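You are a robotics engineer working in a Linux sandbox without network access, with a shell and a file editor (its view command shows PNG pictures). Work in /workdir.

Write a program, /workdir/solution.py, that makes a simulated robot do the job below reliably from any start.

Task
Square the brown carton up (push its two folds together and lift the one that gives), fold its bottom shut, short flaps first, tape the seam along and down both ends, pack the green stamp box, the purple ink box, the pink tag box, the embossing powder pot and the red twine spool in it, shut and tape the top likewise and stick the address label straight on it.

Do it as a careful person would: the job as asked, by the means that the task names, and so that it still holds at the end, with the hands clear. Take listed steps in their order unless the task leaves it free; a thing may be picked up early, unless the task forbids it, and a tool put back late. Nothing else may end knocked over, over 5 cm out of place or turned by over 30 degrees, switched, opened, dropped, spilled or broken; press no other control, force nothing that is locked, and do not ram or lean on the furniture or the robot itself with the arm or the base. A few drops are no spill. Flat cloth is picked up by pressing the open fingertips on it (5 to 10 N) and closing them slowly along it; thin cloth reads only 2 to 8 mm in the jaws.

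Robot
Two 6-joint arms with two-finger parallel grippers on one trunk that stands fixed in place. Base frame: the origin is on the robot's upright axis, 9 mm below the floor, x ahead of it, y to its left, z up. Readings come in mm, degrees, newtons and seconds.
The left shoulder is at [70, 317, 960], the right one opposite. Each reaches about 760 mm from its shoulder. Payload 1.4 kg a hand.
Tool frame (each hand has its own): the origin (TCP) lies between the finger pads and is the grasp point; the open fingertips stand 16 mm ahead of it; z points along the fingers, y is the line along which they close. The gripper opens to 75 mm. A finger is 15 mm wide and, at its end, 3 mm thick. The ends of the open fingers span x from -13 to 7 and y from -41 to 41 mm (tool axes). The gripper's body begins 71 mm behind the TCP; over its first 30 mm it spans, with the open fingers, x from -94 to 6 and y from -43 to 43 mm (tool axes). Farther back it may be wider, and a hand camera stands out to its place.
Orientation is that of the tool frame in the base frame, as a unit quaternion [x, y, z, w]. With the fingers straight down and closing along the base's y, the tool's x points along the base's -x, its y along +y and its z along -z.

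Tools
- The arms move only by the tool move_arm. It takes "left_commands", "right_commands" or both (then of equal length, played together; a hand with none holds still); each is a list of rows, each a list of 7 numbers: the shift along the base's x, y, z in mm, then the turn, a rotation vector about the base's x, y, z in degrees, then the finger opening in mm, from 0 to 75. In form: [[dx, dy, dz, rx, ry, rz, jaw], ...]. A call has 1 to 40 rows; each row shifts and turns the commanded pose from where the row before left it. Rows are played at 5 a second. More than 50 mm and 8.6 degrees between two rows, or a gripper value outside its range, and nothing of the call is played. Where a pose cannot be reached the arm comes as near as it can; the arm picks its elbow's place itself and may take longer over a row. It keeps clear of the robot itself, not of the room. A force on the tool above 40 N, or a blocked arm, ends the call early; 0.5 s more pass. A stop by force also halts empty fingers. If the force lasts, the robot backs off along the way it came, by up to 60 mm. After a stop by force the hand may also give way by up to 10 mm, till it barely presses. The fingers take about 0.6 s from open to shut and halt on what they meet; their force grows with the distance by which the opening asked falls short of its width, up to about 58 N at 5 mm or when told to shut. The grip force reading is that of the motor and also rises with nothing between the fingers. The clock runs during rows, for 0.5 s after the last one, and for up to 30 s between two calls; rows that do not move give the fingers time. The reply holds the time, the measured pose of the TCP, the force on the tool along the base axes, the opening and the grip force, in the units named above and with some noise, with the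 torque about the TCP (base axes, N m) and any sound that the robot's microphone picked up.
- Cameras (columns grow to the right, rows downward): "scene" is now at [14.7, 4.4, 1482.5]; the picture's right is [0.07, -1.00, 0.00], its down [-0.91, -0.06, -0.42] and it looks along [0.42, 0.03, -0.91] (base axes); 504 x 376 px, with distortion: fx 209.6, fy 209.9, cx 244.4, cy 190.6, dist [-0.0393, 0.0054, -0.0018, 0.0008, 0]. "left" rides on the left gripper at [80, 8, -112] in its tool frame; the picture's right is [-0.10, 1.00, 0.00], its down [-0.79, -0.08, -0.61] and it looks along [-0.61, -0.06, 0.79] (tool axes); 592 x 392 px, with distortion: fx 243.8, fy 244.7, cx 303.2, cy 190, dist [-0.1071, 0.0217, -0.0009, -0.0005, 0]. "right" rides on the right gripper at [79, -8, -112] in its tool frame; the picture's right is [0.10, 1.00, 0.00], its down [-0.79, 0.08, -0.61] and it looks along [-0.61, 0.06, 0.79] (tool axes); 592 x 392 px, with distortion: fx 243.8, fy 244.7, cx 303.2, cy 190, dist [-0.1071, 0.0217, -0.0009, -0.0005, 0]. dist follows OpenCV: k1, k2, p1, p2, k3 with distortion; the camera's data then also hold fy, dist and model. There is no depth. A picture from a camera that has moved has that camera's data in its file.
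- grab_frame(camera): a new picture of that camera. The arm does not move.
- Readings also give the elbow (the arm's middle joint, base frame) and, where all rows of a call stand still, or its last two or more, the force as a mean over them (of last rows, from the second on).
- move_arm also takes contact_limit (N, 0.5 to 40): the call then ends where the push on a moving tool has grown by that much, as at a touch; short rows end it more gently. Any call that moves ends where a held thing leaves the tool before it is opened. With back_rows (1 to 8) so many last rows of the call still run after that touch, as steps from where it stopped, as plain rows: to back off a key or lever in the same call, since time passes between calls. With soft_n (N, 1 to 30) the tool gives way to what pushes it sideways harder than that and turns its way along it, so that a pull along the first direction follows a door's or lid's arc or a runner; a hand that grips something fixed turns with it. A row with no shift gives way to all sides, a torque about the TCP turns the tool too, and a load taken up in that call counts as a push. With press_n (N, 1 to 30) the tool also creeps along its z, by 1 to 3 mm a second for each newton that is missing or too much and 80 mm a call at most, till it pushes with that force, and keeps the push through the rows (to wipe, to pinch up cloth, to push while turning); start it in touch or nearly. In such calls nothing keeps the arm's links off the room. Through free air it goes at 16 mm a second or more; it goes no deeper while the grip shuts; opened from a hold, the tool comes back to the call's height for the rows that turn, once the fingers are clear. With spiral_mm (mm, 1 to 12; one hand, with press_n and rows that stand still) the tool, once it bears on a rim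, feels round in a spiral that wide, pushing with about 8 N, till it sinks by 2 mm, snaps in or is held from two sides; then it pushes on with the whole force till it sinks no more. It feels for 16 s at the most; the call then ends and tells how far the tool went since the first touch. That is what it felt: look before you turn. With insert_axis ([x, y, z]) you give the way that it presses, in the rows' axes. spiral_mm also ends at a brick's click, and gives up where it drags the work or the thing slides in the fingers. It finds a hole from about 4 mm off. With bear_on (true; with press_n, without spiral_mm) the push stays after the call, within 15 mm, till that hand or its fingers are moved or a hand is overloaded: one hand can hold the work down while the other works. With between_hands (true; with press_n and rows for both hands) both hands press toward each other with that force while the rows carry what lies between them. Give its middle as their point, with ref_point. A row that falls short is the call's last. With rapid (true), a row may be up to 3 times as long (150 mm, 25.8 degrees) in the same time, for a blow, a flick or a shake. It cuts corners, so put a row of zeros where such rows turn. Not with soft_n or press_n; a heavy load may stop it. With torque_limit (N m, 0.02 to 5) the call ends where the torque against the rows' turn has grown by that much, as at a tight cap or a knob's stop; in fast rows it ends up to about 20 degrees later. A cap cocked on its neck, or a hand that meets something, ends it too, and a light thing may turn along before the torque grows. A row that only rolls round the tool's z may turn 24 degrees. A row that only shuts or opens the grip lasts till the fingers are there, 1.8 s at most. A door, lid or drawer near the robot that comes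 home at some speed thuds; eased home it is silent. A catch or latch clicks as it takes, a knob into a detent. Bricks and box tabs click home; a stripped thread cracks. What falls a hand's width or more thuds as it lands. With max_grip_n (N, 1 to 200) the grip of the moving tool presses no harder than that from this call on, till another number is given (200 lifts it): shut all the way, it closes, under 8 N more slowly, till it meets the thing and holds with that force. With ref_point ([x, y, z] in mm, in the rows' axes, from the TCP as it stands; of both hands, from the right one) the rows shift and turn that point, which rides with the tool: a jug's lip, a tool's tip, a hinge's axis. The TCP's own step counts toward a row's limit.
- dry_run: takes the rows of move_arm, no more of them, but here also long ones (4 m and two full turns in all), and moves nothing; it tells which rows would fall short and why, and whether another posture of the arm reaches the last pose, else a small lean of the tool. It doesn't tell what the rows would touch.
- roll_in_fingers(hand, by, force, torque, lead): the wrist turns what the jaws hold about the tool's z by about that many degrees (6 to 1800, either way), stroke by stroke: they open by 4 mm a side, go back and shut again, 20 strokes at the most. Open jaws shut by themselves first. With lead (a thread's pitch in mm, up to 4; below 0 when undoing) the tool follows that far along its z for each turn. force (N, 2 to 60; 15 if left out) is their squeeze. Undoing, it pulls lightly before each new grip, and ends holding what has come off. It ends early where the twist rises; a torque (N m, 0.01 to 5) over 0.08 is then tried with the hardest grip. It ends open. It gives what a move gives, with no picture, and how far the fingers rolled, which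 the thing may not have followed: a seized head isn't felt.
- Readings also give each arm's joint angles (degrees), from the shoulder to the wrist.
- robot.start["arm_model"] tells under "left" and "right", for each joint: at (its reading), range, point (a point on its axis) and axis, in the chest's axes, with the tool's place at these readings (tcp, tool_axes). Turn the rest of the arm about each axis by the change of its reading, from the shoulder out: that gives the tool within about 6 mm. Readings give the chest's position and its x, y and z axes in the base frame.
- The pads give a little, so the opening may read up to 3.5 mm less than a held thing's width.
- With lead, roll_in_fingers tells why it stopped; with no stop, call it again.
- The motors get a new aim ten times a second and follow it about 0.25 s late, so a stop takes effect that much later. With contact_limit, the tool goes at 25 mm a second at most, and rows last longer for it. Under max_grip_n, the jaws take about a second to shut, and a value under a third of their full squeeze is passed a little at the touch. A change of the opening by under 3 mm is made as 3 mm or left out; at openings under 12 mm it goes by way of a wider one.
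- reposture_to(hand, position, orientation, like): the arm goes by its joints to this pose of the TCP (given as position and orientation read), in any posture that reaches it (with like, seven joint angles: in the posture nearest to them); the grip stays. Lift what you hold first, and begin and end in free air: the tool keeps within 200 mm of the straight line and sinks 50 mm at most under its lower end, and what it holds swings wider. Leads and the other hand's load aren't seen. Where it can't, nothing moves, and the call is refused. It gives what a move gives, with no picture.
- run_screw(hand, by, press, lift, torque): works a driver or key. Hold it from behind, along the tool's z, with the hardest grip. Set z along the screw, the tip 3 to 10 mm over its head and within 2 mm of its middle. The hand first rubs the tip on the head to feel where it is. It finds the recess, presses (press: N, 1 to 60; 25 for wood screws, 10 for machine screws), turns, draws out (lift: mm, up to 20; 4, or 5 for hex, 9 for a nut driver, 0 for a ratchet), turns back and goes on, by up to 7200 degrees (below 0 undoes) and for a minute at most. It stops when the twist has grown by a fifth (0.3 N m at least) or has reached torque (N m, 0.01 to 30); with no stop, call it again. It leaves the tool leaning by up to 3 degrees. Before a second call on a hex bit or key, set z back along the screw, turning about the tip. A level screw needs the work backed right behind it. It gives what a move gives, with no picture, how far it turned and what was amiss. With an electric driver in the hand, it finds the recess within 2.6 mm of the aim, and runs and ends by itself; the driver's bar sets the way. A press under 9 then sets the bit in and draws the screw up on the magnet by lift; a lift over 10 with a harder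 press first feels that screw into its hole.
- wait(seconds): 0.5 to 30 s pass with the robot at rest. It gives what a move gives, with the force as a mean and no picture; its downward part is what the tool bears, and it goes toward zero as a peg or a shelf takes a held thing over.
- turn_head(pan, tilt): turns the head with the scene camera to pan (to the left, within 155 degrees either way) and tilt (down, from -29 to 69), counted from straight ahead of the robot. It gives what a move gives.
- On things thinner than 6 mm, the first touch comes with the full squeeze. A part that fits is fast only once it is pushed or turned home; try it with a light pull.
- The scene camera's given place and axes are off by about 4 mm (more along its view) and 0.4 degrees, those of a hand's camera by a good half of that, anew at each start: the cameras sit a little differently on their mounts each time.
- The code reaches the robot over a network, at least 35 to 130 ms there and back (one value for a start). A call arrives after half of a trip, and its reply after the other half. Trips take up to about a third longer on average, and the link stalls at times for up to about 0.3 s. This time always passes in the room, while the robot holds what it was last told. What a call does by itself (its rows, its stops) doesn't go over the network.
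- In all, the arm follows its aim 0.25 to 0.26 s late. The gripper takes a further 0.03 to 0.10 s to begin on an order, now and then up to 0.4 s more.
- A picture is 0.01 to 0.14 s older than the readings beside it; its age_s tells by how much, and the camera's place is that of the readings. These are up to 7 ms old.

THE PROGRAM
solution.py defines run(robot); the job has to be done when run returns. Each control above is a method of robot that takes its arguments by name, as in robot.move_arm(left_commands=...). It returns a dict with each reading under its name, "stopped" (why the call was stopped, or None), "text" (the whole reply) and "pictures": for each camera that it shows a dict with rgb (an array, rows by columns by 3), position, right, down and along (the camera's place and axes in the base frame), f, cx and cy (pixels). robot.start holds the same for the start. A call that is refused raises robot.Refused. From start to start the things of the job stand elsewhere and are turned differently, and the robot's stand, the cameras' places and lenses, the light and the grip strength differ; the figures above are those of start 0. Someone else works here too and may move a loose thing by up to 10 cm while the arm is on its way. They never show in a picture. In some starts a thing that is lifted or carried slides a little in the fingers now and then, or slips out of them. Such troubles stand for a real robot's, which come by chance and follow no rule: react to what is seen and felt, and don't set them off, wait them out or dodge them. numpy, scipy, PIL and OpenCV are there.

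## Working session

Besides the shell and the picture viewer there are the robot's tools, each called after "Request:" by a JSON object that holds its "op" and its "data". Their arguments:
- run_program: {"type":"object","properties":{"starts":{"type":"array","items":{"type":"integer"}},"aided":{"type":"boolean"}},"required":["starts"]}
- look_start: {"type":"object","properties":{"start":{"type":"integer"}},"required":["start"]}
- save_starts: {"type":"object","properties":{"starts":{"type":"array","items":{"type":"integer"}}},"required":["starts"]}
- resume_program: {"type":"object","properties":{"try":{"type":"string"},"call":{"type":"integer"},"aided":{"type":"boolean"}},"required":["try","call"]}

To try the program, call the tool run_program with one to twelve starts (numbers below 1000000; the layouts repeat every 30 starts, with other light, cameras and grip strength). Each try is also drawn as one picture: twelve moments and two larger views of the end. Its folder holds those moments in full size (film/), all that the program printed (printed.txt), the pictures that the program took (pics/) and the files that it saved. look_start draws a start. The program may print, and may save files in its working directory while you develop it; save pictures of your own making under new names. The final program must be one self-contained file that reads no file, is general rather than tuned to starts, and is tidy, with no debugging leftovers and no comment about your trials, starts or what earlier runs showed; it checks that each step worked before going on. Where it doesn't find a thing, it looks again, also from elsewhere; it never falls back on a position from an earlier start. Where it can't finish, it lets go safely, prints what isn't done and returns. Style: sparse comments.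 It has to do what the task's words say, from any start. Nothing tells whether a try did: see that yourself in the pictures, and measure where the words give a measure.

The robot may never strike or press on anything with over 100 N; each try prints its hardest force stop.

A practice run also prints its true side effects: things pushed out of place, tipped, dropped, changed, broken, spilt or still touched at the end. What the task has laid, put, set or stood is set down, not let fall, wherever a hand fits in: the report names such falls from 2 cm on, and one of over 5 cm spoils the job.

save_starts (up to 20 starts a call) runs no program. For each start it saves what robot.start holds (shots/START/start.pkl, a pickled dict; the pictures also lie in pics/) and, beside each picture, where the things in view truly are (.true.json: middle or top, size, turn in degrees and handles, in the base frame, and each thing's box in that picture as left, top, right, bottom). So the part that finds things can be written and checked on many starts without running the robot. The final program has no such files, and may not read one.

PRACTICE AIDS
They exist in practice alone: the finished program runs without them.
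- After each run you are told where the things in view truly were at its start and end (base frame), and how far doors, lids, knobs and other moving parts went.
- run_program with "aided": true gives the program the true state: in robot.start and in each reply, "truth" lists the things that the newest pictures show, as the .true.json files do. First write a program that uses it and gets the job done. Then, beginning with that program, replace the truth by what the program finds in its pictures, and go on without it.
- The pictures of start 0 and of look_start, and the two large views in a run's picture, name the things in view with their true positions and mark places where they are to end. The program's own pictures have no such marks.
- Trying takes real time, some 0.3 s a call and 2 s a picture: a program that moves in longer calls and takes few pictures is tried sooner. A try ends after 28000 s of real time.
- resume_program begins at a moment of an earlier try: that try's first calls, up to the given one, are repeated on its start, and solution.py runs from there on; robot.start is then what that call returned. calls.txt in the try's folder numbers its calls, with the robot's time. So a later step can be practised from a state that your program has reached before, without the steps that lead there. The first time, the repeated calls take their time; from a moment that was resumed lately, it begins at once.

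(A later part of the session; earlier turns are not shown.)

Request:
{"op": "run_program", "data": {"starts": [272,273,274,275,276,277,278,279,280,281,282,283]}}

```text
start 272: the program ran to its end; ended at 1104 s after 594 calls; force stops 0; side effects: none; picture: runs/109_start272/film.png
truly, at the start (base frame, mm): brown carton middle [451.0, 20.0, 744.0], turned -95.0 degrees; green stamp box middle [586.0, 347.0, 763.0], turned -74.0 degrees; brown carton inside top [406.0, 24.0, 821.0], turned -95.0 degrees; purple ink box middle [502.0, 322.0, 761.0], turned -74.0 degrees; pink tag box middle [416.0, 297.0, 759.0], turned -74.0 degrees; embossing powder pot middle [569.0, 257.0, 767.0], turned -74.0 degrees; red twine spool middle [478.0, 230.0, 768.0], turned -74.0 degrees; address label middle [430.0, -503.0, 818.0], turned -88.0 degrees; label feeder middle [455.0, -502.0, 780.0], turned -88.0 degrees; red tape gun middle [430.0, -290.0, 771.0], turned -18.0 degrees; brown carton right bottom flap middle [349.0, -152.0, 747.0], turned to -0.0 degrees (shut 90.0, open 0.0); brown carton right wall middle [434.0, -160.0, 747.0], turned to 2.0 degrees (shut 90.0, open 0.0); brown carton back bottom flap middle [348.0, -121.0, 753.0], turned to 0.0 degrees (shut 90.0, open 0.0); brown carton back wall middle [437.0, -130.0, 753.0], turned to 178.0 degrees (shut 90.0, open 0.0); order goods board middle [508.0, 287.0, 747.0], turned -74.0 degrees; brown carton back top flap middle [525.0, -138.0, 753.0], turned to 0.0 degrees (shut 90.0, open 0.0)
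truly, at the end (base frame, mm): brown carton middle [506.0, -45.0, 796.0], turned -151.0 degrees; address label middle [486.0, -6.0, 848.0], turned -61.0 degrees
truly, parts that move: brown carton right bottom flap turns from 90 (shut) to 0 (open) degrees: -0 at the start, -0 to 96.7 on the way, 89.7 at the end; brown carton right wall turns from 90 (shut) to 0 (open) degrees: 2 at the start, 2 to 135 on the way, 89.8 at the end; brown carton back bottom flap turns from 90 (shut) to 0 (open) degrees: 0 at the start, -2.7 to 90.5 on the way, 89.7 at the end; brown carton back wall turns from 90 (shut) to 0 (open) degrees: 178 at the start, 45 to 178 on the way, 90.2 at the end; brown carton back top flap turns from 90 (shut) to 0 (open) degrees: 0 at the start, -1.2 to 90.7 on the way, 89.9 at the end; brown carton left bottom flap turns from 90 (shut) to 0 (open) degrees: 0 at the start, 0 to 96.5 on the way, 89.7 at the end; brown carton front bottom flap turns from 90 (shut) to 0 (open) degrees: 0 at the start, -2.4 to 90.3 on the way, 89.7 at the end; brown carton left wall turns from 90 (shut) to 0 (open) degrees: 2 at the start, 2 to 133.4 on the way, 89.8 at the end
The carton is packed, taped and labelled.

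start 273: the program ran to its end; ended at 1152 s after 620 calls; force stops 0; side effects: none; picture: runs/109_start273/film.png
truly, at the start (base frame, mm): brown carton middle [496.0, 45.0, 748.0], turned -99.0 degrees; green stamp box middle [675.0, 266.0, 767.0], turned -155.0 degrees; brown carton inside top [452.0, 52.0, 824.0], turned -99.0 degrees; purple ink box middle [638.0, 346.0, 765.0], turned -155.0 degrees; pink tag box middle [600.0, 427.0, 763.0], turned -155.0 degrees; embossing powder pot middle [583.0, 269.0, 771.0], turned -155.0 degrees; red twine spool middle [543.0, 356.0, 772.0], turned -155.0 degrees; address label middle [478.0, -461.0, 821.0], turned -98.0 degrees; brown carton back bottom flap middle [385.0, -90.0, 757.0], turned to 0.0 degrees (shut 90.0, open 0.0); brown carton front bottom flap middle [408.0, 58.0, 748.0], turned to 0.0 degrees (shut 90.0, open 0.0); brown carton left bottom flap middle [417.0, 88.0, 754.0], turned to 0.0 degrees (shut 90.0, open 0.0); brown carton back wall middle [473.0, -103.0, 757.0], turned to 178.0 degrees (shut 90.0, open 0.0); brown carton left wall middle [501.0, 74.0, 754.0], turned to 2.0 degrees (shut 90.0, open 0.0); brown carton back top flap middle [560.0, -117.0, 757.0], turned to 0.0 degrees (shut 90.0, open 0.0); brown carton front top flap middle [584.0, 31.0, 748.0], turned to 0.0 degrees (shut 90.0, open 0.0); brown carton left top flap middle [585.0, 61.0, 754.0], turned to 0.0 degrees (shut 90.0, open 0.0)
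truly, at the end (base frame, mm): brown carton middle [498.0, -64.0, 799.0], turned -150.0 degrees; address label middle [473.0, -27.0, 852.0], turned -61.0 degrees
truly, parts that move: brown carton back bottom flap turns from 90 (shut) to 0 (open) degrees: 0 at the start, -1.2 to 90.5 on the way, 89.9 at the end; brown carton front bottom flap turns from 90 (shut) to 0 (open) degrees: 0 at the start, -1.4 to 90.3 on the way, 89.9 at the end; brown carton left bottom flap turns from 90 (shut) to 0 (open) degrees: 0 at the start, 0 to 99.4 on the way, 89.7 at the end; brown carton back wall turns from 90 (shut) to 0 (open) degrees: 178 at the start, 45 to 178 on the way, 90.2 at the end; brown carton left wall turns from 90 (shut) to 0 (open) degrees: 2 at the start, 2 to 135 on the way, 89.8 at the end; brown carton back top flap turns from 90 (shut) to 0 (open) degrees: 0 at the start, -1.3 to 90.6 on the way, 89.5 at the end; brown carton front top flap turns from 90 (shut) to 0 (open) degrees: 0 at the start, -0.2 to 90.2 on the way, 89.9 at the end; brown carton left top flap turns from 90 (shut) to 0 (open) degrees: 0 at the start, -91.6 to 94.7 on the way, 89.7 at the end
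The carton is packed, taped and labelled.

start 274: the program ran to its end; ended at 1111 s after 578 calls; force stops 0; side effects: none; picture: runs/109_start274/film.png
truly, at the start (base frame, mm): brown carton middle [403.0, 88.0, 751.0], turned -82.0 degrees; green stamp box middle [360.0, 466.0, 771.0], turned 18.0 degrees; brown carton inside top [358.0, 82.0, 828.0], turned -82.0 degrees; purple ink box middle [388.0, 383.0, 769.0], turned 18.0 degrees; pink tag box middle [416.0, 297.0, 767.0], turned 18.0 degrees; embossing powder pot middle [451.0, 452.0, 775.0], turned 18.0 degrees; red twine spool middle [481.0, 362.0, 776.0], turned 18.0 degrees; address label middle [437.0, -414.0, 825.0], turned -76.0 degrees; brown carton back bottom flap middle [335.0, -72.0, 761.0], turned to 0.0 degrees (shut 90.0, open 0.0); brown carton front bottom flap middle [315.0, 76.0, 751.0], turned to 0.0 degrees (shut 90.0, open 0.0); brown carton left bottom flap middle [314.0, 107.0, 758.0], turned to 0.0 degrees (shut 90.0, open 0.0); brown carton back wall middle [423.0, -60.0, 761.0], turned to 178.0 degrees (shut 90.0, open 0.0); brown carton left wall middle [399.0, 118.0, 758.0], turned to 2.0 degrees (shut 90.0, open 0.0); red tape gun middle [389.0, -236.0, 779.0], turned 2.0 degrees; brown carton back top flap middle [511.0, -48.0, 761.0], turned to 0.0 degrees (shut 90.0, open 0.0); brown carton front top flap middle [491.0, 100.0, 751.0], turned to 0.0 degrees (shut 90.0, open 0.0)
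truly, at the end (base frame, mm): brown carton middle [497.0, -35.0, 803.0], turned -146.0 degrees; address label middle [470.0, -1.0, 855.0], turned -56.0 degrees; brown carton back top flap middle [431.0, 60.0, 853.0], turned to 89.8 degrees (shut 90.0, open 0.0); brown carton right top flap middle [397.0, -10.0, 849.0], turned to 89.8 degrees (shut 90.0, open 0.0)
truly, parts that move: brown carton back bottom flap turns from 90 (shut) to 0 (open) degrees: 0 at the start, -1.5 to 90.3 on the way, 89.7 at the end; brown carton front bottom flap turns from 90 (shut) to 0 (open) degrees: 0 at the start, -1.2 to 90.3 on the way, 89.7 at the end; brown carton left bottom flap turns from 90 (shut) to 0 (open) degrees: 0 at the start, 0 to 98.5 on the way, 89.7 at the end; brown carton back wall turns from 90 (shut) to 0 (open) degrees: 178 at the start, 45 to 178 on the way, 90.3 at the end; brown carton left wall turns from 90 (shut) to 0 (open) degrees: 2 at the start, 2 to 135 on the way, 89.7 at the end; brown carton back top flap turns from 90 (shut) to 0 (open) degrees: 0 at the start, -0.7 to 90.9 on the way, 89.8 at the end; brown carton front top flap turns from 90 (shut) to 0 (open) degrees: 0 at the start, -1 to 90.3 on the way, 90.1 at the end; brown carton left top flap turns from 90 (shut) to 0 (open) degrees: 0 at the start, -93.3 to 98.5 on the way, 89.8 at the end
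The carton is packed, taped and labelled.

start 275: the program ran to its end; ended at 1115 s after 596 calls; force stops 0; side effects: none; picture: runs/109_start275/film.png
truly, at the start (base frame, mm): brown carton middle [468.0, 102.0, 738.0], turned -87.0 degrees; green stamp box middle [534.0, 429.0, 757.0], turned -69.0 degrees; brown carton inside top [424.0, 99.0, 814.0], turned -87.0 degrees; purple ink box middle [452.0, 397.0, 755.0], turned -69.0 degrees; pink tag box middle [368.0, 365.0, 753.0], turned -69.0 degrees; embossing powder pot middle [524.0, 337.0, 761.0], turned -69.0 degrees; red twine spool middle [436.0, 303.0, 762.0], turned -69.0 degrees; address label middle [555.0, -414.0, 811.0], turned -68.0 degrees; order goods board middle [461.0, 362.0, 741.0], turned -69.0 degrees; brown carton left bottom flap middle [382.0, 127.0, 744.0], turned to 0.0 degrees (shut 90.0, open 0.0); brown carton left wall middle [467.0, 132.0, 744.0], turned to 2.0 degrees (shut 90.0, open 0.0); brown carton front bottom flap middle [380.0, 97.0, 738.0], turned to 0.0 degrees (shut 90.0, open 0.0); red tape gun middle [499.0, -247.0, 765.0], turned 8.0 degrees; label feeder middle [579.0, -404.0, 773.0], turned -68.0 degrees; brown carton left top flap middle [552.0, 136.0, 744.0], turned to 0.0 degrees (shut 90.0, open 0.0); brown carton front top flap middle [557.0, 106.0, 738.0], turned to 0.0 degrees (shut 90.0, open 0.0)
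truly, at the end (base frame, mm): brown carton middle [501.0, -49.0, 789.0], turned -149.0 degrees; address label middle [480.0, -11.0, 841.0], turned -58.0 degrees
truly, parts that move: brown carton left bottom flap turns from 90 (shut) to 0 (open) degrees: 0 at the start, 0 to 97 on the way, 89.7 at the end; brown carton left wall turns from 90 (shut) to 0 (open) degrees: 2 at the start, 2 to 110.7 on the way, 89.8 at the end; brown carton front bottom flap turns from 90 (shut) to 0 (open) degrees: 0 at the start, -1.2 to 90.3 on the way, 89.9 at the end; brown carton left top flap turns from 90 (shut) to 0 (open) degrees: 0 at the start, -91.4 to 95.8 on the way, 89.7 at the end; brown carton front top flap turns from 90 (shut) to 0 (open) degrees: 0 at the start, -1.3 to 90.3 on the way, 90 at the end; brown carton right bottom flap turns from 90 (shut) to 0 (open) degrees: -0 at the start, -0 to 96.6 on the way, 89.7 at the end; brown carton back bottom flap turns from 90 (shut) to 0 (open) degrees: 0 at the start, -1.1 to 90.5 on the way, 89.9 at the end; brown carton right wall turns from 90 (shut) to 0 (open) degrees: 2 at the start, 2 to 135 on the way, 89.8 at the end
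The carton is packed, taped and labelled.

start 276: the program ran to its end; ended at 1090 s after 578 calls; force stops 0; side effects: none; picture: runs/109_start276/film.png
truly, at the start (base frame, mm): green stamp box middle [484.0, 424.0, 757.0], turned -162.0 degrees; brown carton inside top [472.0, 220.0, 815.0], turned -86.0 degrees; purple ink box middle [457.0, 507.0, 755.0], turned -162.0 degrees; pink tag box middle [428.0, 593.0, 753.0], turned -162.0 degrees; embossing powder pot middle [393.0, 438.0, 761.0], turned -162.0 degrees; red twine spool middle [363.0, 528.0, 762.0], turned -162.0 degrees; address label middle [579.0, -264.0, 811.0], turned -85.0 degrees; brown carton back bottom flap middle [438.0, 67.0, 747.0], turned to 0.0 degrees (shut 90.0, open 0.0); brown carton right bottom flap middle [444.0, 38.0, 740.0], turned to -0.0 degrees (shut 90.0, open 0.0); brown carton front bottom flap middle [428.0, 217.0, 738.0], turned to 0.0 degrees (shut 90.0, open 0.0); brown carton left bottom flap middle [430.0, 247.0, 744.0], turned to 0.0 degrees (shut 90.0, open 0.0); brown carton back wall middle [527.0, 74.0, 747.0], turned to 178.0 degrees (shut 90.0, open 0.0); order goods board middle [421.0, 500.0, 741.0], turned -162.0 degrees; red tape gun middle [535.0, -114.0, 765.0], turned 1.0 degrees; brown carton left wall middle [514.0, 253.0, 744.0], turned to 2.0 degrees (shut 90.0, open 0.0); brown carton back top flap middle [615.0, 80.0, 747.0], turned to 0.0 degrees (shut 90.0, open 0.0)
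truly, at the end (base frame, mm): brown carton middle [497.0, 13.0, 789.0], turned -148.0 degrees; address label middle [478.0, 53.0, 841.0], turned -57.0 degrees
truly, parts that move: brown carton back bottom flap turns from 90 (shut) to 0 (open) degrees: 0 at the start, -1.5 to 90.5 on the way, 89.9 at the end; brown carton right bottom flap turns from 90 (shut) to 0 (open) degrees: -0 at the start, -0 to 96.9 on the way, 89.7 at the end; brown carton front bottom flap turns from 90 (shut) to 0 (open) degrees: 0 at the start, -1.2 to 90.3 on the way, 89.9 at the end; brown carton left bottom flap turns from 90 (shut) to 0 (open) degrees: 0 at the start, 0 to 96.8 on the way, 89.7 at the end; brown carton back wall turns from 90 (shut) to 0 (open) degrees: 178 at the start, 45 to 178 on the way, 90.2 at the end; brown carton left wall turns from 90 (shut) to 0 (open) degrees: 2 at the start, 2 to 135 on the way, 89.8 at the end; brown carton back top flap turns from 90 (shut) to 0 (open) degrees: 0 at the start, -1.2 to 90.6 on the way, 90 at the end; brown carton left top flap turns from 90 (shut) to 0 (open) degrees: 0 at the start, -96.1 to 94.8 on the way, 89.8 at the end
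The carton is packed, taped and labelled.

start 277: the program ran to its end; ended at 1305 s after 672 calls; force stops 1, the hardest at 40 N; side effects: none; picture: runs/109_start277/film.png
truly, at the start (base frame, mm): brown carton middle [467.0, 240.0, 744.0], turned 30.0 degrees; green stamp box middle [468.0, 586.0, 763.0], turned -88.0 degrees; brown carton inside top [489.0, 201.0, 820.0], turned 30.0 degrees; purple ink box middle [380.0, 582.0, 761.0], turned -88.0 degrees; pink tag box middle [290.0, 578.0, 759.0], turned -88.0 degrees; embossing powder pot middle [430.0, 502.0, 767.0], turned -88.0 degrees; red twine spool middle [335.0, 498.0, 768.0], turned -88.0 degrees; address label middle [579.0, -161.0, 817.0], turned -79.0 degrees; order goods board middle [378.0, 546.0, 747.0], turned -88.0 degrees; brown carton left bottom flap middle [483.0, 151.0, 750.0], turned to 0.0 degrees (shut 90.0, open 0.0); brown carton left wall middle [440.0, 225.0, 750.0], turned to 2.0 degrees (shut 90.0, open 0.0); brown carton front bottom flap middle [511.0, 163.0, 744.0], turned to 0.0 degrees (shut 90.0, open 0.0); red tape gun middle [560.0, -16.0, 771.0], turned 17.0 degrees; brown carton left top flap middle [398.0, 298.0, 750.0], turned to 0.0 degrees (shut 90.0, open 0.0); brown carton front top flap middle [422.0, 317.0, 744.0], turned to 0.0 degrees (shut 90.0, open 0.0); label feeder middle [604.0, -156.0, 779.0], turned -79.0 degrees
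truly, at the end (base frame, mm): brown carton middle [491.0, 98.0, 795.0], turned -139.0 degrees; address label middle [459.0, 129.0, 847.0], turned -49.0 degrees; brown carton right top flap middle [388.0, 112.0, 841.0], turned to 89.8 degrees (shut 90.0, open 0.0); brown carton back top flap middle [415.0, 186.0, 845.0], turned to 89.9 degrees (shut 90.0, open 0.0)
truly, parts that move: brown carton left bottom flap turns from 90 (shut) to 0 (open) degrees: 0 at the start, 0 to 97.5 on the way, 89.7 at the end; brown carton left wall turns from 90 (shut) to 0 (open) degrees: 2 at the start, 2 to 111.8 on the way, 89.8 at the end; brown carton front bottom flap turns from 90 (shut) to 0 (open) degrees: 0 at the start, 0 to 90.3 on the way, 89.9 at the end; brown carton left top flap turns from 90 (shut) to 0 (open) degrees: 0 at the start, -97.9 to 94.7 on the way, 89.8 at the end; brown carton front top flap turns from 90 (shut) to 0 (open) degrees: 0 at the start, -0.7 to 90.3 on the way, 90.1 at the end; brown carton back wall turns from 90 (shut) to 0 (open) degrees: 178 at the start, 45 to 178 on the way, 90.2 at the end; brown carton back top flap turns from 90 (shut) to 0 (open) degrees: 0 at the start, -1.2 to 90.6 on the way, 89.9 at the end; brown carton back bottom flap turns from 90 (shut) to 0 (open) degrees: 0 at the start, 0 to 90.5 on the way, 89.9 at the end
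The carton is packed, taped and labelled.

start 278: the program ran to its end; ended at 1181 s after 636 calls; force stops 0; side effects: none; picture: runs/109_start278/film.png
truly, at the start (base frame, mm): brown carton middle [405.0, -13.0, 738.0], turned -36.0 degrees; green stamp box middle [569.0, 233.0, 758.0], turned -179.0 degrees; brown carton inside top [379.0, -49.0, 815.0], turned -36.0 degrees; purple ink box middle [568.0, 321.0, 756.0], turned -179.0 degrees; pink tag box middle [566.0, 411.0, 754.0], turned -179.0 degrees; embossing powder pot middle [486.0, 274.0, 762.0], turned -179.0 degrees; red twine spool middle [485.0, 369.0, 763.0], turned -179.0 degrees; address label middle [427.0, -459.0, 812.0], turned -93.0 degrees; label feeder middle [453.0, -461.0, 774.0], turned -93.0 degrees; red tape gun middle [403.0, -268.0, 766.0], turned -21.0 degrees; order goods board middle [532.0, 324.0, 742.0], turned -179.0 degrees; brown carton back bottom flap middle [474.0, -173.0, 747.0], turned to 0.0 degrees (shut 90.0, open 0.0); brown carton right bottom flap middle [500.0, -187.0, 741.0], turned to -0.0 degrees (shut 90.0, open 0.0); brown carton front bottom flap middle [353.0, -84.0, 738.0], turned to 0.0 degrees (shut 90.0, open 0.0)
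truly, at the end (base frame, mm): brown carton middle [502.0, -48.0, 790.0], turned -148.0 degrees; address label middle [477.0, -9.0, 842.0], turned -58.0 degrees
truly, parts that move: brown carton back bottom flap turns from 90 (shut) to 0 (open) degrees: 0 at the start, 0 to 90.6 on the way, 89.8 at the end; brown carton right bottom flap turns from 90 (shut) to 0 (open) degrees: -0 at the start, -0 to 95 on the way, 89.7 at the end; brown carton front bottom flap turns from 90 (shut) to 0 (open) degrees: 0 at the start, -0.5 to 90.3 on the way, 89.8 at the end; brown carton left bottom flap turns from 90 (shut) to 0 (open) degrees: 0 at the start, 0 to 95.7 on the way, 89.7 at the end; brown carton left top flap turns from 90 (shut) to 0 (open) degrees: 0 at the start, -93.7 to 96.4 on the way, 89.8 at the end; brown carton left wall turns from 90 (shut) to 0 (open) degrees: 2 at the start, 2 to 135 on the way, 89.8 at the end; brown carton front top flap turns from 90 (shut) to 0 (open) degrees: 0 at the start, 0 to 90.3 on the way, 90.1 at the end; brown carton back wall turns from 90 (shut) to 0 (open) degrees: 178 at the start, 45 to 178 on the way, 90.2 at the end
The carton is packed, taped and labelled.

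start 279: the program ran to its end; ended at 1118 s after 592 calls; force stops 0; side effects: none; picture: runs/109_start279/film.png
truly, at the start (base frame, mm): brown carton middle [471.0, 28.0, 742.0], turned -91.0 degrees; green stamp box middle [448.0, 426.0, 761.0], turned -21.0 degrees; brown carton inside top [426.0, 29.0, 818.0], turned -91.0 degrees; purple ink box middle [417.0, 343.0, 759.0], turned -21.0 degrees; pink tag box middle [385.0, 259.0, 757.0], turned -21.0 degrees; embossing powder pot middle [510.0, 358.0, 765.0], turned -21.0 degrees; red twine spool middle [477.0, 269.0, 766.0], turned -21.0 degrees; address label middle [432.0, -469.0, 815.0], turned -102.0 degrees; brown carton back bottom flap middle [379.0, -120.0, 751.0], turned to 0.0 degrees (shut 90.0, open 0.0); brown carton back wall middle [468.0, -121.0, 751.0], turned to 178.0 degrees (shut 90.0, open 0.0); brown carton front bottom flap middle [382.0, 30.0, 742.0], turned to 0.0 degrees (shut 90.0, open 0.0); brown carton left bottom flap middle [386.0, 60.0, 748.0], turned to 0.0 degrees (shut 90.0, open 0.0); red tape gun middle [393.0, -287.0, 769.0], turned -11.0 degrees; brown carton left wall middle [471.0, 59.0, 748.0], turned to 2.0 degrees (shut 90.0, open 0.0); brown carton back top flap middle [556.0, -123.0, 751.0], turned to 0.0 degrees (shut 90.0, open 0.0); order goods board middle [449.0, 327.0, 745.0], turned -21.0 degrees
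truly, at the end (base frame, mm): brown carton middle [522.0, -61.0, 793.0], turned -149.0 degrees; address label middle [499.0, -21.0, 845.0], turned -60.0 degrees
truly, parts that move: brown carton back bottom flap turns from 90 (shut) to 0 (open) degrees: 0 at the start, -1.5 to 90.5 on the way, 89.9 at the end; brown carton back wall turns from 90 (shut) to 0 (open) degrees: 178 at the start, 45 to 178 on the way, 90.3 at the end; brown carton front bottom flap turns from 90 (shut) to 0 (open) degrees: 0 at the start, -1.4 to 90.3 on the way, 89.9 at the end; brown carton left bottom flap turns from 90 (shut) to 0 (open) degrees: 0 at the start, 0 to 98.1 on the way, 89.7 at the end; brown carton left wall turns from 90 (shut) to 0 (open) degrees: 2 at the start, 2 to 135 on the way, 89.7 at the end; brown carton back top flap turns from 90 (shut) to 0 (open) degrees: 0 at the start, -1.2 to 90.6 on the way, 89.9 at the end; brown carton left top flap turns from 90 (shut) to 0 (open) degrees: 0 at the start, -91.9 to 93.8 on the way, 89.7 at the end; brown carton front top flap turns from 90 (shut) to 0 (open) degrees: 0 at the start, 0 to 90 on the way, 89.9 at the end
The carton is packed, taped and labelled.

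start 280: the program ran to its end; ended at 862 s after 464 calls; force stops 0; side effects: none; picture: runs/109_start280/film.png
truly, at the start (base frame, mm): brown carton middle [480.0, 193.0, 744.0], turned -84.0 degrees; green stamp box middle [481.0, 388.0, 763.0], turned 139.0 degrees; brown carton inside top [435.0, 189.0, 821.0], turned -84.0 degrees; purple ink box middle [538.0, 455.0, 761.0], turned 139.0 degrees; pink tag box middle [597.0, 523.0, 759.0], turned 139.0 degrees; embossing powder pot middle [446.0, 474.0, 767.0], turned 139.0 degrees; red twine spool middle [508.0, 545.0, 768.0], turned 139.0 degrees; address label middle [510.0, -332.0, 817.0], turned -94.0 degrees; brown carton back bottom flap middle [406.0, 36.0, 753.0], turned to 0.0 degrees (shut 90.0, open 0.0); brown carton front bottom flap middle [391.0, 185.0, 744.0], turned to 0.0 degrees (shut 90.0, open 0.0); brown carton left bottom flap middle [392.0, 215.0, 750.0], turned to 0.0 degrees (shut 90.0, open 0.0); brown carton back wall middle [494.0, 44.0, 753.0], turned to 178.0 degrees (shut 90.0, open 0.0); brown carton left wall middle [477.0, 223.0, 750.0], turned to 2.0 degrees (shut 90.0, open 0.0); red tape gun middle [470.0, -142.0, 771.0], turned -10.0 degrees; brown carton back top flap middle [583.0, 53.0, 753.0], turned to 0.0 degrees (shut 90.0, open 0.0); order goods board middle [514.0, 481.0, 747.0], turned 139.0 degrees
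truly, at the end (base frame, mm): brown carton middle [361.0, 70.0, 794.0], turned 62.0 degrees; green stamp box middle [481.0, 388.0, 763.0], turned 139.0 degrees; brown carton inside top [428.0, 33.0, 750.0], turned 62.0 degrees; purple ink box middle [486.0, 47.0, 762.0], turned -119.0 degrees; pink tag box middle [449.0, -25.0, 760.0], turned -119.0 degrees; embossing powder pot middle [388.0, -20.0, 768.0], turned -118.0 degrees; red twine spool middle [524.0, 508.0, 768.0], turned 134.0 degrees; address label middle [510.0, -332.0, 817.0], turned -94.0 degrees; brown carton front top flap middle [361.0, 70.0, 883.0], turned to 0.9 degrees (shut 90.0, open 0.0); brown carton left top flap middle [364.0, -86.0, 867.0], turned to -48.6 degrees (shut 90.0, open 0.0)
truly, parts that move: brown carton back bottom flap turns from 90 (shut) to 0 (open) degrees: 0 at the start, -1.5 to 90.6 on the way, 90 at the end; brown carton front bottom flap turns from 90 (shut) to 0 (open) degrees: 0 at the start, -1.4 to 90.3 on the way, 90 at the end; brown carton left bottom flap turns from 90 (shut) to 0 (open) degrees: 0 at the start, 0 to 99.1 on the way, 89.7 at the end; brown carton back wall turns from 90 (shut) to 0 (open) degrees: 178 at the start, 45 to 178 on the way, 90.2 at the end; brown carton left wall turns from 90 (shut) to 0 (open) degrees: 2 at the start, 2 to 109.8 on the way, 89.8 at the end; brown carton back top flap turns from 90 (shut) to 0 (open) degrees: 0 at the start, -1.3 to 1.3 on the way, 0.3 at the end; brown carton left top flap turns from 90 (shut) to 0 (open) degrees: 0 at the start, -97.6 to 0 on the way, -48.6 at the end; brown carton front top flap turns from 90 (shut) to 0 (open) degrees: 0 at the start, -0.5 to 6.1 on the way, 0.9 at the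 end
Stopped because the red twine spool cannot be gripped. Not done: pack the goods; fold its top shut; tape its top; stick the label on.

start 281: the program ran to its end; ended at 1111 s after 578 calls; force stops 0; side effects: none; picture: runs/109_start281/film.png
truly, at the start (base frame, mm): brown carton middle [447.0, 50.0, 736.0], turned -77.0 degrees; green stamp box middle [427.0, 452.0, 755.0], turned -23.0 degrees; brown carton inside top [404.0, 39.0, 812.0], turned -77.0 degrees; purple ink box middle [393.0, 371.0, 753.0], turned -23.0 degrees; pink tag box middle [358.0, 288.0, 751.0], turned -23.0 degrees; embossing powder pot middle [486.0, 382.0, 759.0], turned -23.0 degrees; red twine spool middle [449.0, 294.0, 760.0], turned -23.0 degrees; address label middle [561.0, -459.0, 809.0], turned -71.0 degrees; label feeder middle [586.0, -450.0, 771.0], turned -71.0 degrees; red tape gun middle [493.0, -261.0, 763.0], turned -8.0 degrees; order goods board middle [424.0, 354.0, 739.0], turned -23.0 degrees; brown carton right bottom flap middle [407.0, -145.0, 738.0], turned to -0.0 degrees (shut 90.0, open 0.0); brown carton back bottom flap middle [396.0, -117.0, 745.0], turned to 0.0 degrees (shut 90.0, open 0.0); brown carton right wall middle [489.0, -125.0, 738.0], turned to 2.0 degrees (shut 90.0, open 0.0); brown carton back wall middle [482.0, -96.0, 745.0], turned to 178.0 degrees (shut 90.0, open 0.0)
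truly, at the end (base frame, mm): brown carton middle [496.0, -48.0, 788.0], turned -147.0 degrees; address label middle [470.0, -16.0, 840.0], turned -58.0 degrees
truly, parts that move: brown carton right bottom flap turns from 90 (shut) to 0 (open) degrees: -0 at the start, -0 to 97.3 on the way, 89.7 at the end; brown carton back bottom flap turns from 90 (shut) to 0 (open) degrees: 0 at the start, -1.5 to 90.5 on the way, 89.3 at the end; brown carton right wall turns from 90 (shut) to 0 (open) degrees: 2 at the start, 2 to 135 on the way, 89.6 at the end; brown carton back wall turns from 90 (shut) to 0 (open) degrees: 178 at the start, 45 to 178 on the way, 90.4 at the end; brown carton left bottom flap turns from 90 (shut) to 0 (open) degrees: 0 at the start, 0 to 96.7 on the way, 89.7 at the end; brown carton left wall turns from 90 (shut) to 0 (open) degrees: 2 at the start, 2 to 135 on the way, 89.6 at the end; brown carton front bottom flap turns from 90 (shut) to 0 (open) degrees: 0 at the start, -1.2 to 90.3 on the way, 89.9 at the end; brown carton left top flap turns from 90 (shut) to 0 (open) degrees: 0 at the start, -93.4 to 97.7 on the way, 89.8 at the end
The carton is packed, taped and labelled.

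start 282: the program ran to its end; ended at 1157 s after 607 calls; force stops 0; side effects: none; picture: runs/109_start282/film.png
truly, at the start (base frame, mm): green stamp box middle [326.0, 531.0, 754.0], turned 49.0 degrees; brown carton inside top [432.0, 201.0, 812.0], turned -80.0 degrees; purple ink box middle [393.0, 473.0, 752.0], turned 49.0 degrees; pink tag box middle [460.0, 414.0, 750.0], turned 49.0 degrees; embossing powder pot middle [412.0, 565.0, 758.0], turned 49.0 degrees; red twine spool middle [483.0, 503.0, 759.0], turned 49.0 degrees; address label middle [621.0, -284.0, 808.0], turned -74.0 degrees; brown carton back bottom flap middle [414.0, 45.0, 744.0], turned to 0.0 degrees (shut 90.0, open 0.0); brown carton front bottom flap middle [388.0, 193.0, 735.0], turned to 0.0 degrees (shut 90.0, open 0.0); brown carton back wall middle [502.0, 61.0, 744.0], turned to 178.0 degrees (shut 90.0, open 0.0); brown carton left bottom flap middle [387.0, 223.0, 741.0], turned to 0.0 degrees (shut 90.0, open 0.0); brown carton left wall middle [471.0, 238.0, 741.0], turned to 2.0 degrees (shut 90.0, open 0.0); red tape gun middle [561.0, -108.0, 762.0], turned 16.0 degrees; brown carton back top flap middle [589.0, 76.0, 744.0], turned to 0.0 degrees (shut 90.0, open 0.0); order goods board middle [419.0, 498.0, 738.0], turned 49.0 degrees; brown carton left top flap middle [554.0, 253.0, 741.0], turned to 0.0 degrees (shut 90.0, open 0.0)
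truly, at the end (base frame, mm): brown carton middle [505.0, 14.0, 786.0], turned -146.0 degrees; address label middle [480.0, 51.0, 838.0], turned -56.0 degrees
truly, parts that move: brown carton back bottom flap turns from 90 (shut) to 0 (open) degrees: 0 at the start, 0 to 91 on the way, 89.8 at the end; brown carton front bottom flap turns from 90 (shut) to 0 (open) degrees: 0 at the start, -0.2 to 90.3 on the way, 89.8 at the end; brown carton back wall turns from 90 (shut) to 0 (open) degrees: 178 at the start, 45 to 178 on the way, 90.2 at the end; brown carton left bottom flap turns from 90 (shut) to 0 (open) degrees: 0 at the start, 0 to 100.1 on the way, 89.7 at the end; brown carton left wall turns from 90 (shut) to 0 (open) degrees: 2 at the start, 2 to 135 on the way, 89.8 at the end; brown carton back top flap turns from 90 (shut) to 0 (open) degrees: 0 at the start, -1.5 to 90.8 on the way, 90 at the end; brown carton left top flap turns from 90 (shut) to 0 (open) degrees: 0 at the start, -93.6 to 97.5 on the way, 89.8 at the end; brown carton right bottom flap turns from 90 (shut) to 0 (open) degrees: -0 at the start, -0 to 100.2 on the way, 89.7 at the end
The carton is packed, taped and labelled.

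start 283: the program ran to its end; ended at 1164 s after 625 calls; force stops 0; side effects: none; picture: runs/109_start283/film.png
truly, at the start (base frame, mm): green stamp box middle [516.0, 579.0, 767.0], turned -13.0 degrees; brown carton inside top [474.0, 161.0, 825.0], turned -77.0 degrees; purple ink box middle [496.0, 493.0, 765.0], turned -13.0 degrees; pink tag box middle [476.0, 406.0, 763.0], turned -13.0 degrees; embossing powder pot middle [586.0, 520.0, 771.0], turned -13.0 degrees; red twine spool middle [565.0, 427.0, 772.0], turned -13.0 degrees; address label middle [623.0, -340.0, 821.0], turned -65.0 degrees; brown carton back bottom flap middle [464.0, 5.0, 757.0], turned to 0.0 degrees (shut 90.0, open 0.0); brown carton right bottom flap middle [474.0, -23.0, 751.0], turned to -0.0 degrees (shut 90.0, open 0.0); brown carton front bottom flap middle [431.0, 151.0, 748.0], turned to 0.0 degrees (shut 90.0, open 0.0); brown carton left bottom flap middle [428.0, 182.0, 755.0], turned to 0.0 degrees (shut 90.0, open 0.0); brown carton back wall middle [550.0, 25.0, 757.0], turned to 178.0 degrees (shut 90.0, open 0.0); brown carton left wall middle [511.0, 200.0, 755.0], turned to 2.0 degrees (shut 90.0, open 0.0); red tape gun middle [584.0, -149.0, 775.0], turned 2.0 degrees; brown carton back top flap middle [637.0, 44.0, 757.0], turned to 0.0 degrees (shut 90.0, open 0.0); order goods board middle [530.0, 481.0, 751.0], turned -13.0 degrees
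truly, at the end (base frame, mm): brown carton middle [520.0, -41.0, 799.0], turned -148.0 degrees; address label middle [488.0, -8.0, 852.0], turned -57.0 degrees; brown carton right top flap middle [420.0, -12.0, 846.0], turned to 89.7 degrees (shut 90.0, open 0.0)
truly, parts that move: brown carton back bottom flap turns from 90 (shut) to 0 (open) degrees: 0 at the start, -1.5 to 90.3 on the way, 89.6 at the end; brown carton right bottom flap turns from 90 (shut) to 0 (open) degrees: -0 at the start, -0 to 99.8 on the way, 89.7 at the end; brown carton front bottom flap turns from 90 (shut) to 0 (open) degrees: 0 at the start, -1.3 to 90.3 on the way, 90 at the end; brown carton left bottom flap turns from 90 (shut) to 0 (open) degrees: 0 at the start, 0 to 100.7 on the way, 89.7 at the end; brown carton back wall turns from 90 (shut) to 0 (open) degrees: 178 at the start, 45 to 178 on the way, 90.4 at the end; brown carton left wall turns from 90 (shut) to 0 (open) degrees: 2 at the start, 2 to 135 on the way, 89.6 at the end; brown carton back top flap turns from 90 (shut) to 0 (open) degrees: 0 at the start, -1.1 to 90.8 on the way, 89.9 at the end; brown carton left top flap turns from 90 (shut) to 0 (open) degrees: 0 at the start, -96.4 to 98.2 on the way, 89.7 at the end
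The carton is packed, taped and labelled.
```

```bash
cd /workdir && md5sum solution.py old/final_109.py && wc solution.py && dev/chk.py 109 v/m.png 272 273 274 275 276 277 && dev/chk.py 109 v/m2.png 278 279 281 282 283; ls runs | tail -15
```

```text
802b728b80428228e1c7e5f25be46130  solution.py
802b728b80428228e1c7e5f25be46130  old/final_109.py
  2328  14110 113636 solution.py
107_start270
107_start271
108_start223
109_start272
109_start273
109_start274
109_start275
109_start276
109_start277
109_start278
109_start279
109_start280
109_start281
109_start282
109_start283
```

```bash
cd /workdir && cat src/j_pack.py
```

```text
# ---------------------------------------------------------------- packing

FLOOR = 7


def grasps_of(thing):
    """Poses of the tool in the thing's frame, each with the width gripped and a price for being awkward."""
    length, width, height = np.ptp(thing.corners, axis=0)
    ways = [(0, width, 0)] + [(90, length, 40)] * bool(width + 5 < length < 68)
    return [(tip_at(max(height - 20, 5) * Z, rot(Z, turn) @ rot(Y, tilt) @ DOWN), span, price + ((tilt - 8) / 8) ** 2)
            for turn, span, price in ways for tilt in range(-45, 26, 5)]


def likenesses(thing):
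    return thing.frame @ frame(0, 0, 0, np.arange(0, 360, thing.period or 15))


def splayer(arm, angle, up=0):
    s, c = sincos(angle)
    return tip_at((-20, arm.side * (100 + 55 * s), 55 * c + up), slanted(0, 80 - 5 * arm.side))


def slots(across, places, leans):
    """Where a thing may be let go in the carton, tilted with the hand so that the wrist clears the far flap."""
    return [pose((across, side * along, 0), rot(Y, -lean) @ rot(Z, turn))
            for along in places for side in (1, -1) for lean in leans for turn in (90, -90)]


class Packing(Taping):
    def splay(self, arm, other):
        """Bends a short flap outward, to make room for the hand, while the other hand holds the carton back."""
        carton, i = self.carton, self.flap_toward(arm.side * Y)
        self.approach(carton, lambda: {hand: self.rim_frame() @ splayer(hand, -15, 55) for hand in self.arms}, "scene")
        F, angles = self.rim_frame(), range(-15, 91, 7)
        pushes = [np.clip(0.5 + a / 4, 0, 6.5) * arm.side * rot(X, -arm.side * a) @ Y for a in angles]
        stay = F @ splayer(other, 0, -55)
        self.move({arm: [F @ splayer(arm, -15)], other: [F @ splayer(other, -15), stay]}, 15)
        self.move({arm: [(F @ splayer(arm, a), F[:3, :3] @ push) for a, push in zip(angles, pushes)],
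                   other: [(stay, -push[1] * F[:3, 1]) for push in pushes]}, 15)
        self.move({arm: [F @ splayer(arm, a) for a in range(80, 0, -14)] + [F @ splayer(arm, 10, 70)],
                   other: [stay] * 3 + [F @ splayer(other, -10, up) for up in range(-30, 70, 30)]}, 15)
        carton.flaps[i] = -45
        self.park(self.right)
        self.find(carton, "scene", self.right, loose=(0, 2))
        if carton.flaps[i] > -32:
            raise Failed("a short flap does not stay open")

    def prices(self, thing, poses, picking):
        """For each grasp and each of these poses, how awkward it is to pick the thing up or to set it down there."""
        left, rows = self.left, []
        solids = self.obstacles(thing, self.tray, self.carton) + self.carton.solids[:4] + self.carton.solids[5::2]
        crowding = lack(clearance(carried(poses, as_balls(thing.corners)), solids), 7)
        for grasp, width, awkward in grasps_of(thing):
            q, margin = left.kin.solve(poses @ grasp)
            room = left.room(q, solids, jaw=min(width + 22 * picking, 75))
            rows.append(lack(room, 7) + 3 * lack(margin, 7) + (0 if picking else awkward + crowding))
        return np.array(rows)

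    def plan_transfer(self, thing, targets, onward=0):
        """The cheapest way to take the thing to one of these poses: price, pick, grasp, width and target."""
        alike = likenesses(thing)
        picks, places = self.prices(thing, alike, True), self.prices(thing, targets, False) + onward
        totals = picks.min(1) + places.min(1)
        i = totals.argmin()
        return totals[i], alike[picks[i].argmin()], *grasps_of(thing)[i][:2], targets[places[i].argmin()]

    def pick(self, thing, targets, onward=0):
        left = self.left

        def hover():
            self.plan = _, pick, grasp, width, _ = self.plan_transfer(thing, targets, onward)
            left.jaw, self.turn = min(width + 22, 75), heading(pick) - heading(thing.frame)
            return {left: shifted(pick @ grasp, 75 * Z + 25 * (pick @ grasp)[:3, 0])}

        self.approach(thing, hover, left, jaw=None)
        *_, grasp, width, target = self.plan
        log("  plan", thing.name, _[0], to_rotvec(grasp[:3, :3] @ DOWN.T), apply(inv(self.across()), target[:3, 3]))
        T = turned(thing.frame, self.turn) @ grasp
        self.go(left, shifted(T, 38 * Z), speed=18)
        self.settle(left)
        if not (self.go(left, T, speed=8) and -5 < self.grip(left, 0, max_grip_n=10) - width < 3):
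            self.grip(left, min(width + 22, 75))
            self.go(left, shifted(T, 85 * Z), speed=12)
            raise Failed(f"the {thing.name} cannot be gripped")
        log("  gripped", left.width, apply(inv(T), left.pose[:3, 3]))
        left.hold(thing, grasp @ pose(apply(inv(T), left.pose[:3, 3]) * (1, 0, 1)))
        self.origin = T @ inv(grasp)
        self.go(left, shifted(T, 90 * Z), speed=16)
        return target

    def set_down(self, target, slack=12):
        left, thing, width = self.left, self.left.thing, self.left.width
        T = target @ left.grasp
        above = shifted(T, 50 * Z + 35 * target[:3, 2] * (1, 1, 0))
        start = left.goal
        self.go(left, above, speed=16)
        self.settle(left, times=1)
        self.go(left, shifted(T, 8 * Z), (T, -1.2 * Z), speed=7)
        log("  set", left.pose[:3, 3] - T[:3, 3], left.width)
        if left.pose[2, 3] > T[2, 3] + slack:
            self.go(left, above, start, speed=12)
            self.gauge(left, "scene", left)
            raise Failed(f"the {thing.name} cannot be set down")
        left.release()
        self.grip(left, min(width + 12, 75))
        self.go(left, T, above, start, speed=14)
        thing.values = vec(*target[:2, 3], apply(target, thing.corners)[:, 2].min(), heading(target))

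    def put(self, target):
        self.reach({self.left: shifted(target @ self.left.grasp, 90 * Z)})
        self.set_down(target, 30)

    def spare_spots(self, thing):
        """Poses on the tray and to its right where a thing may be set down for a better hold of it."""
        steps = grid(range(-255, 256, 30), range(-285, 286, 30), [0], range(0, 360, 30))
        on_tray = (abs(carried(frame(*steps.T), as_balls(thing.corners))[..., :2]) < (81, 134)).all((1, 2))
        spots = self.tray.frame @ frame(*(steps + np.outer(on_tray, (0, 0, 6, 0))).T)
        p = spots[:, :3, 3]
        beside = (abs(steps[:, :2]) > (140, 194)).any(1) & (self.depth(p) > 50)
        beside &= (p - self.tray.values[:3]) @ self.edge[:3, 1] < 60
        near = (abs(norm((p - self.left.kin.base)[:, :2]) - 370) < 125) & (norm(p - self.carton.values[:3]) > 170)
        return np.concatenate([spots[near & (on_tray | beside)], [thing.frame]])

    def stow(self, waiting):
        """Packs the first of the waiting goods that isn't hemmed in by another."""
        def hover():
            T = slot @ left.grasp
            return {left: self.across() @ shifted(T, vec(-0.4 * T[0, 3], 0, 205))}

        left = self.left
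        if left.thing:
            self.put(self.origin)
        for thing in waiting:
            if thing.lost:
                self.search(thing)
        thing = min(waiting, key=lambda thing: self.prices(thing, likenesses(thing), True).min() > 150)
        targets = self.across() @ [shifted(T, (FLOOR - apply(T, thing.corners)[:, 2].min()) * Z)
                                   for T in waiting[thing]]
        direct = self.plan_transfer(thing, targets)[0]
        if direct > 80 and (abs(apply(inv(self.across()), thing.values[:3])) < (HALF_WIDTH, HALF_LENGTH, 40)).all():
            del waiting[thing]
            return
        if direct > 25:
            spots, places = self.spare_spots(thing), self.prices(thing, targets, False).min(1, keepdims=True)
            onward = np.min([self.prices(thing, turned(spots, yaw), True) + places for yaw in (0, 180)], (0, 1))
            if self.plan_transfer(thing, spots, onward)[0] < direct - 15:
                self.put(self.pick(thing, spots, onward))
        slot = inv(self.across()) @ self.pick(thing, targets)
        self.approach(self.carton, hover, "scene", self.right)
        self.set_down(self.across() @ slot)
        thing.fit(self.look(left), 20, 20)
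        del waiting[thing]

    def pack(self):
        def crowding(F):
            tips = carried(F, grid((-76, 0, 76), [160], [50], [0]))
            return lack(np.min([norm(tips[..., :2] - thing.values[:2]).min(-1) for thing in self.goods], 0), 125) / 8

        left, right = self.arms
        poses = [(arm, splayer(arm, angle, up)) for arm in self.arms for angle, up in ((-15, 55), (90, 0))]
        poses += [(left, slot @ tip_at(20 * Z, rot(Y, 10) @ DOWN)) for slot in slots(0, [64], [10])[::3]]
        place = self.best_place(poses, left.bearing(self.station[:3, 3]), crowding)
        yaw = self.carton.values[3]
        self.face(yaw + wrap(heading(place) + 90 - yaw, 180), place[:3, 3], (14, 6))
        self.insist(self.splay, left, right)
        self.insist(self.splay, right, left)
        far = slots(49, (40, 48, 56), (20, 24))
        middle, ends = slots(-3, (0, 8), (7, 10, 13)), slots(-3, (64, 72), (7, 10, 13))
        waiting = dict(zip(self.goods, (far, far, ends, ends, middle)))
        while waiting:
            self.insist(self.stow, waiting)
        self.things = [thing for thing in self.things if thing not in self.goods]
        self.park()
        self.find(self.carton, loose=(0, 2))
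```

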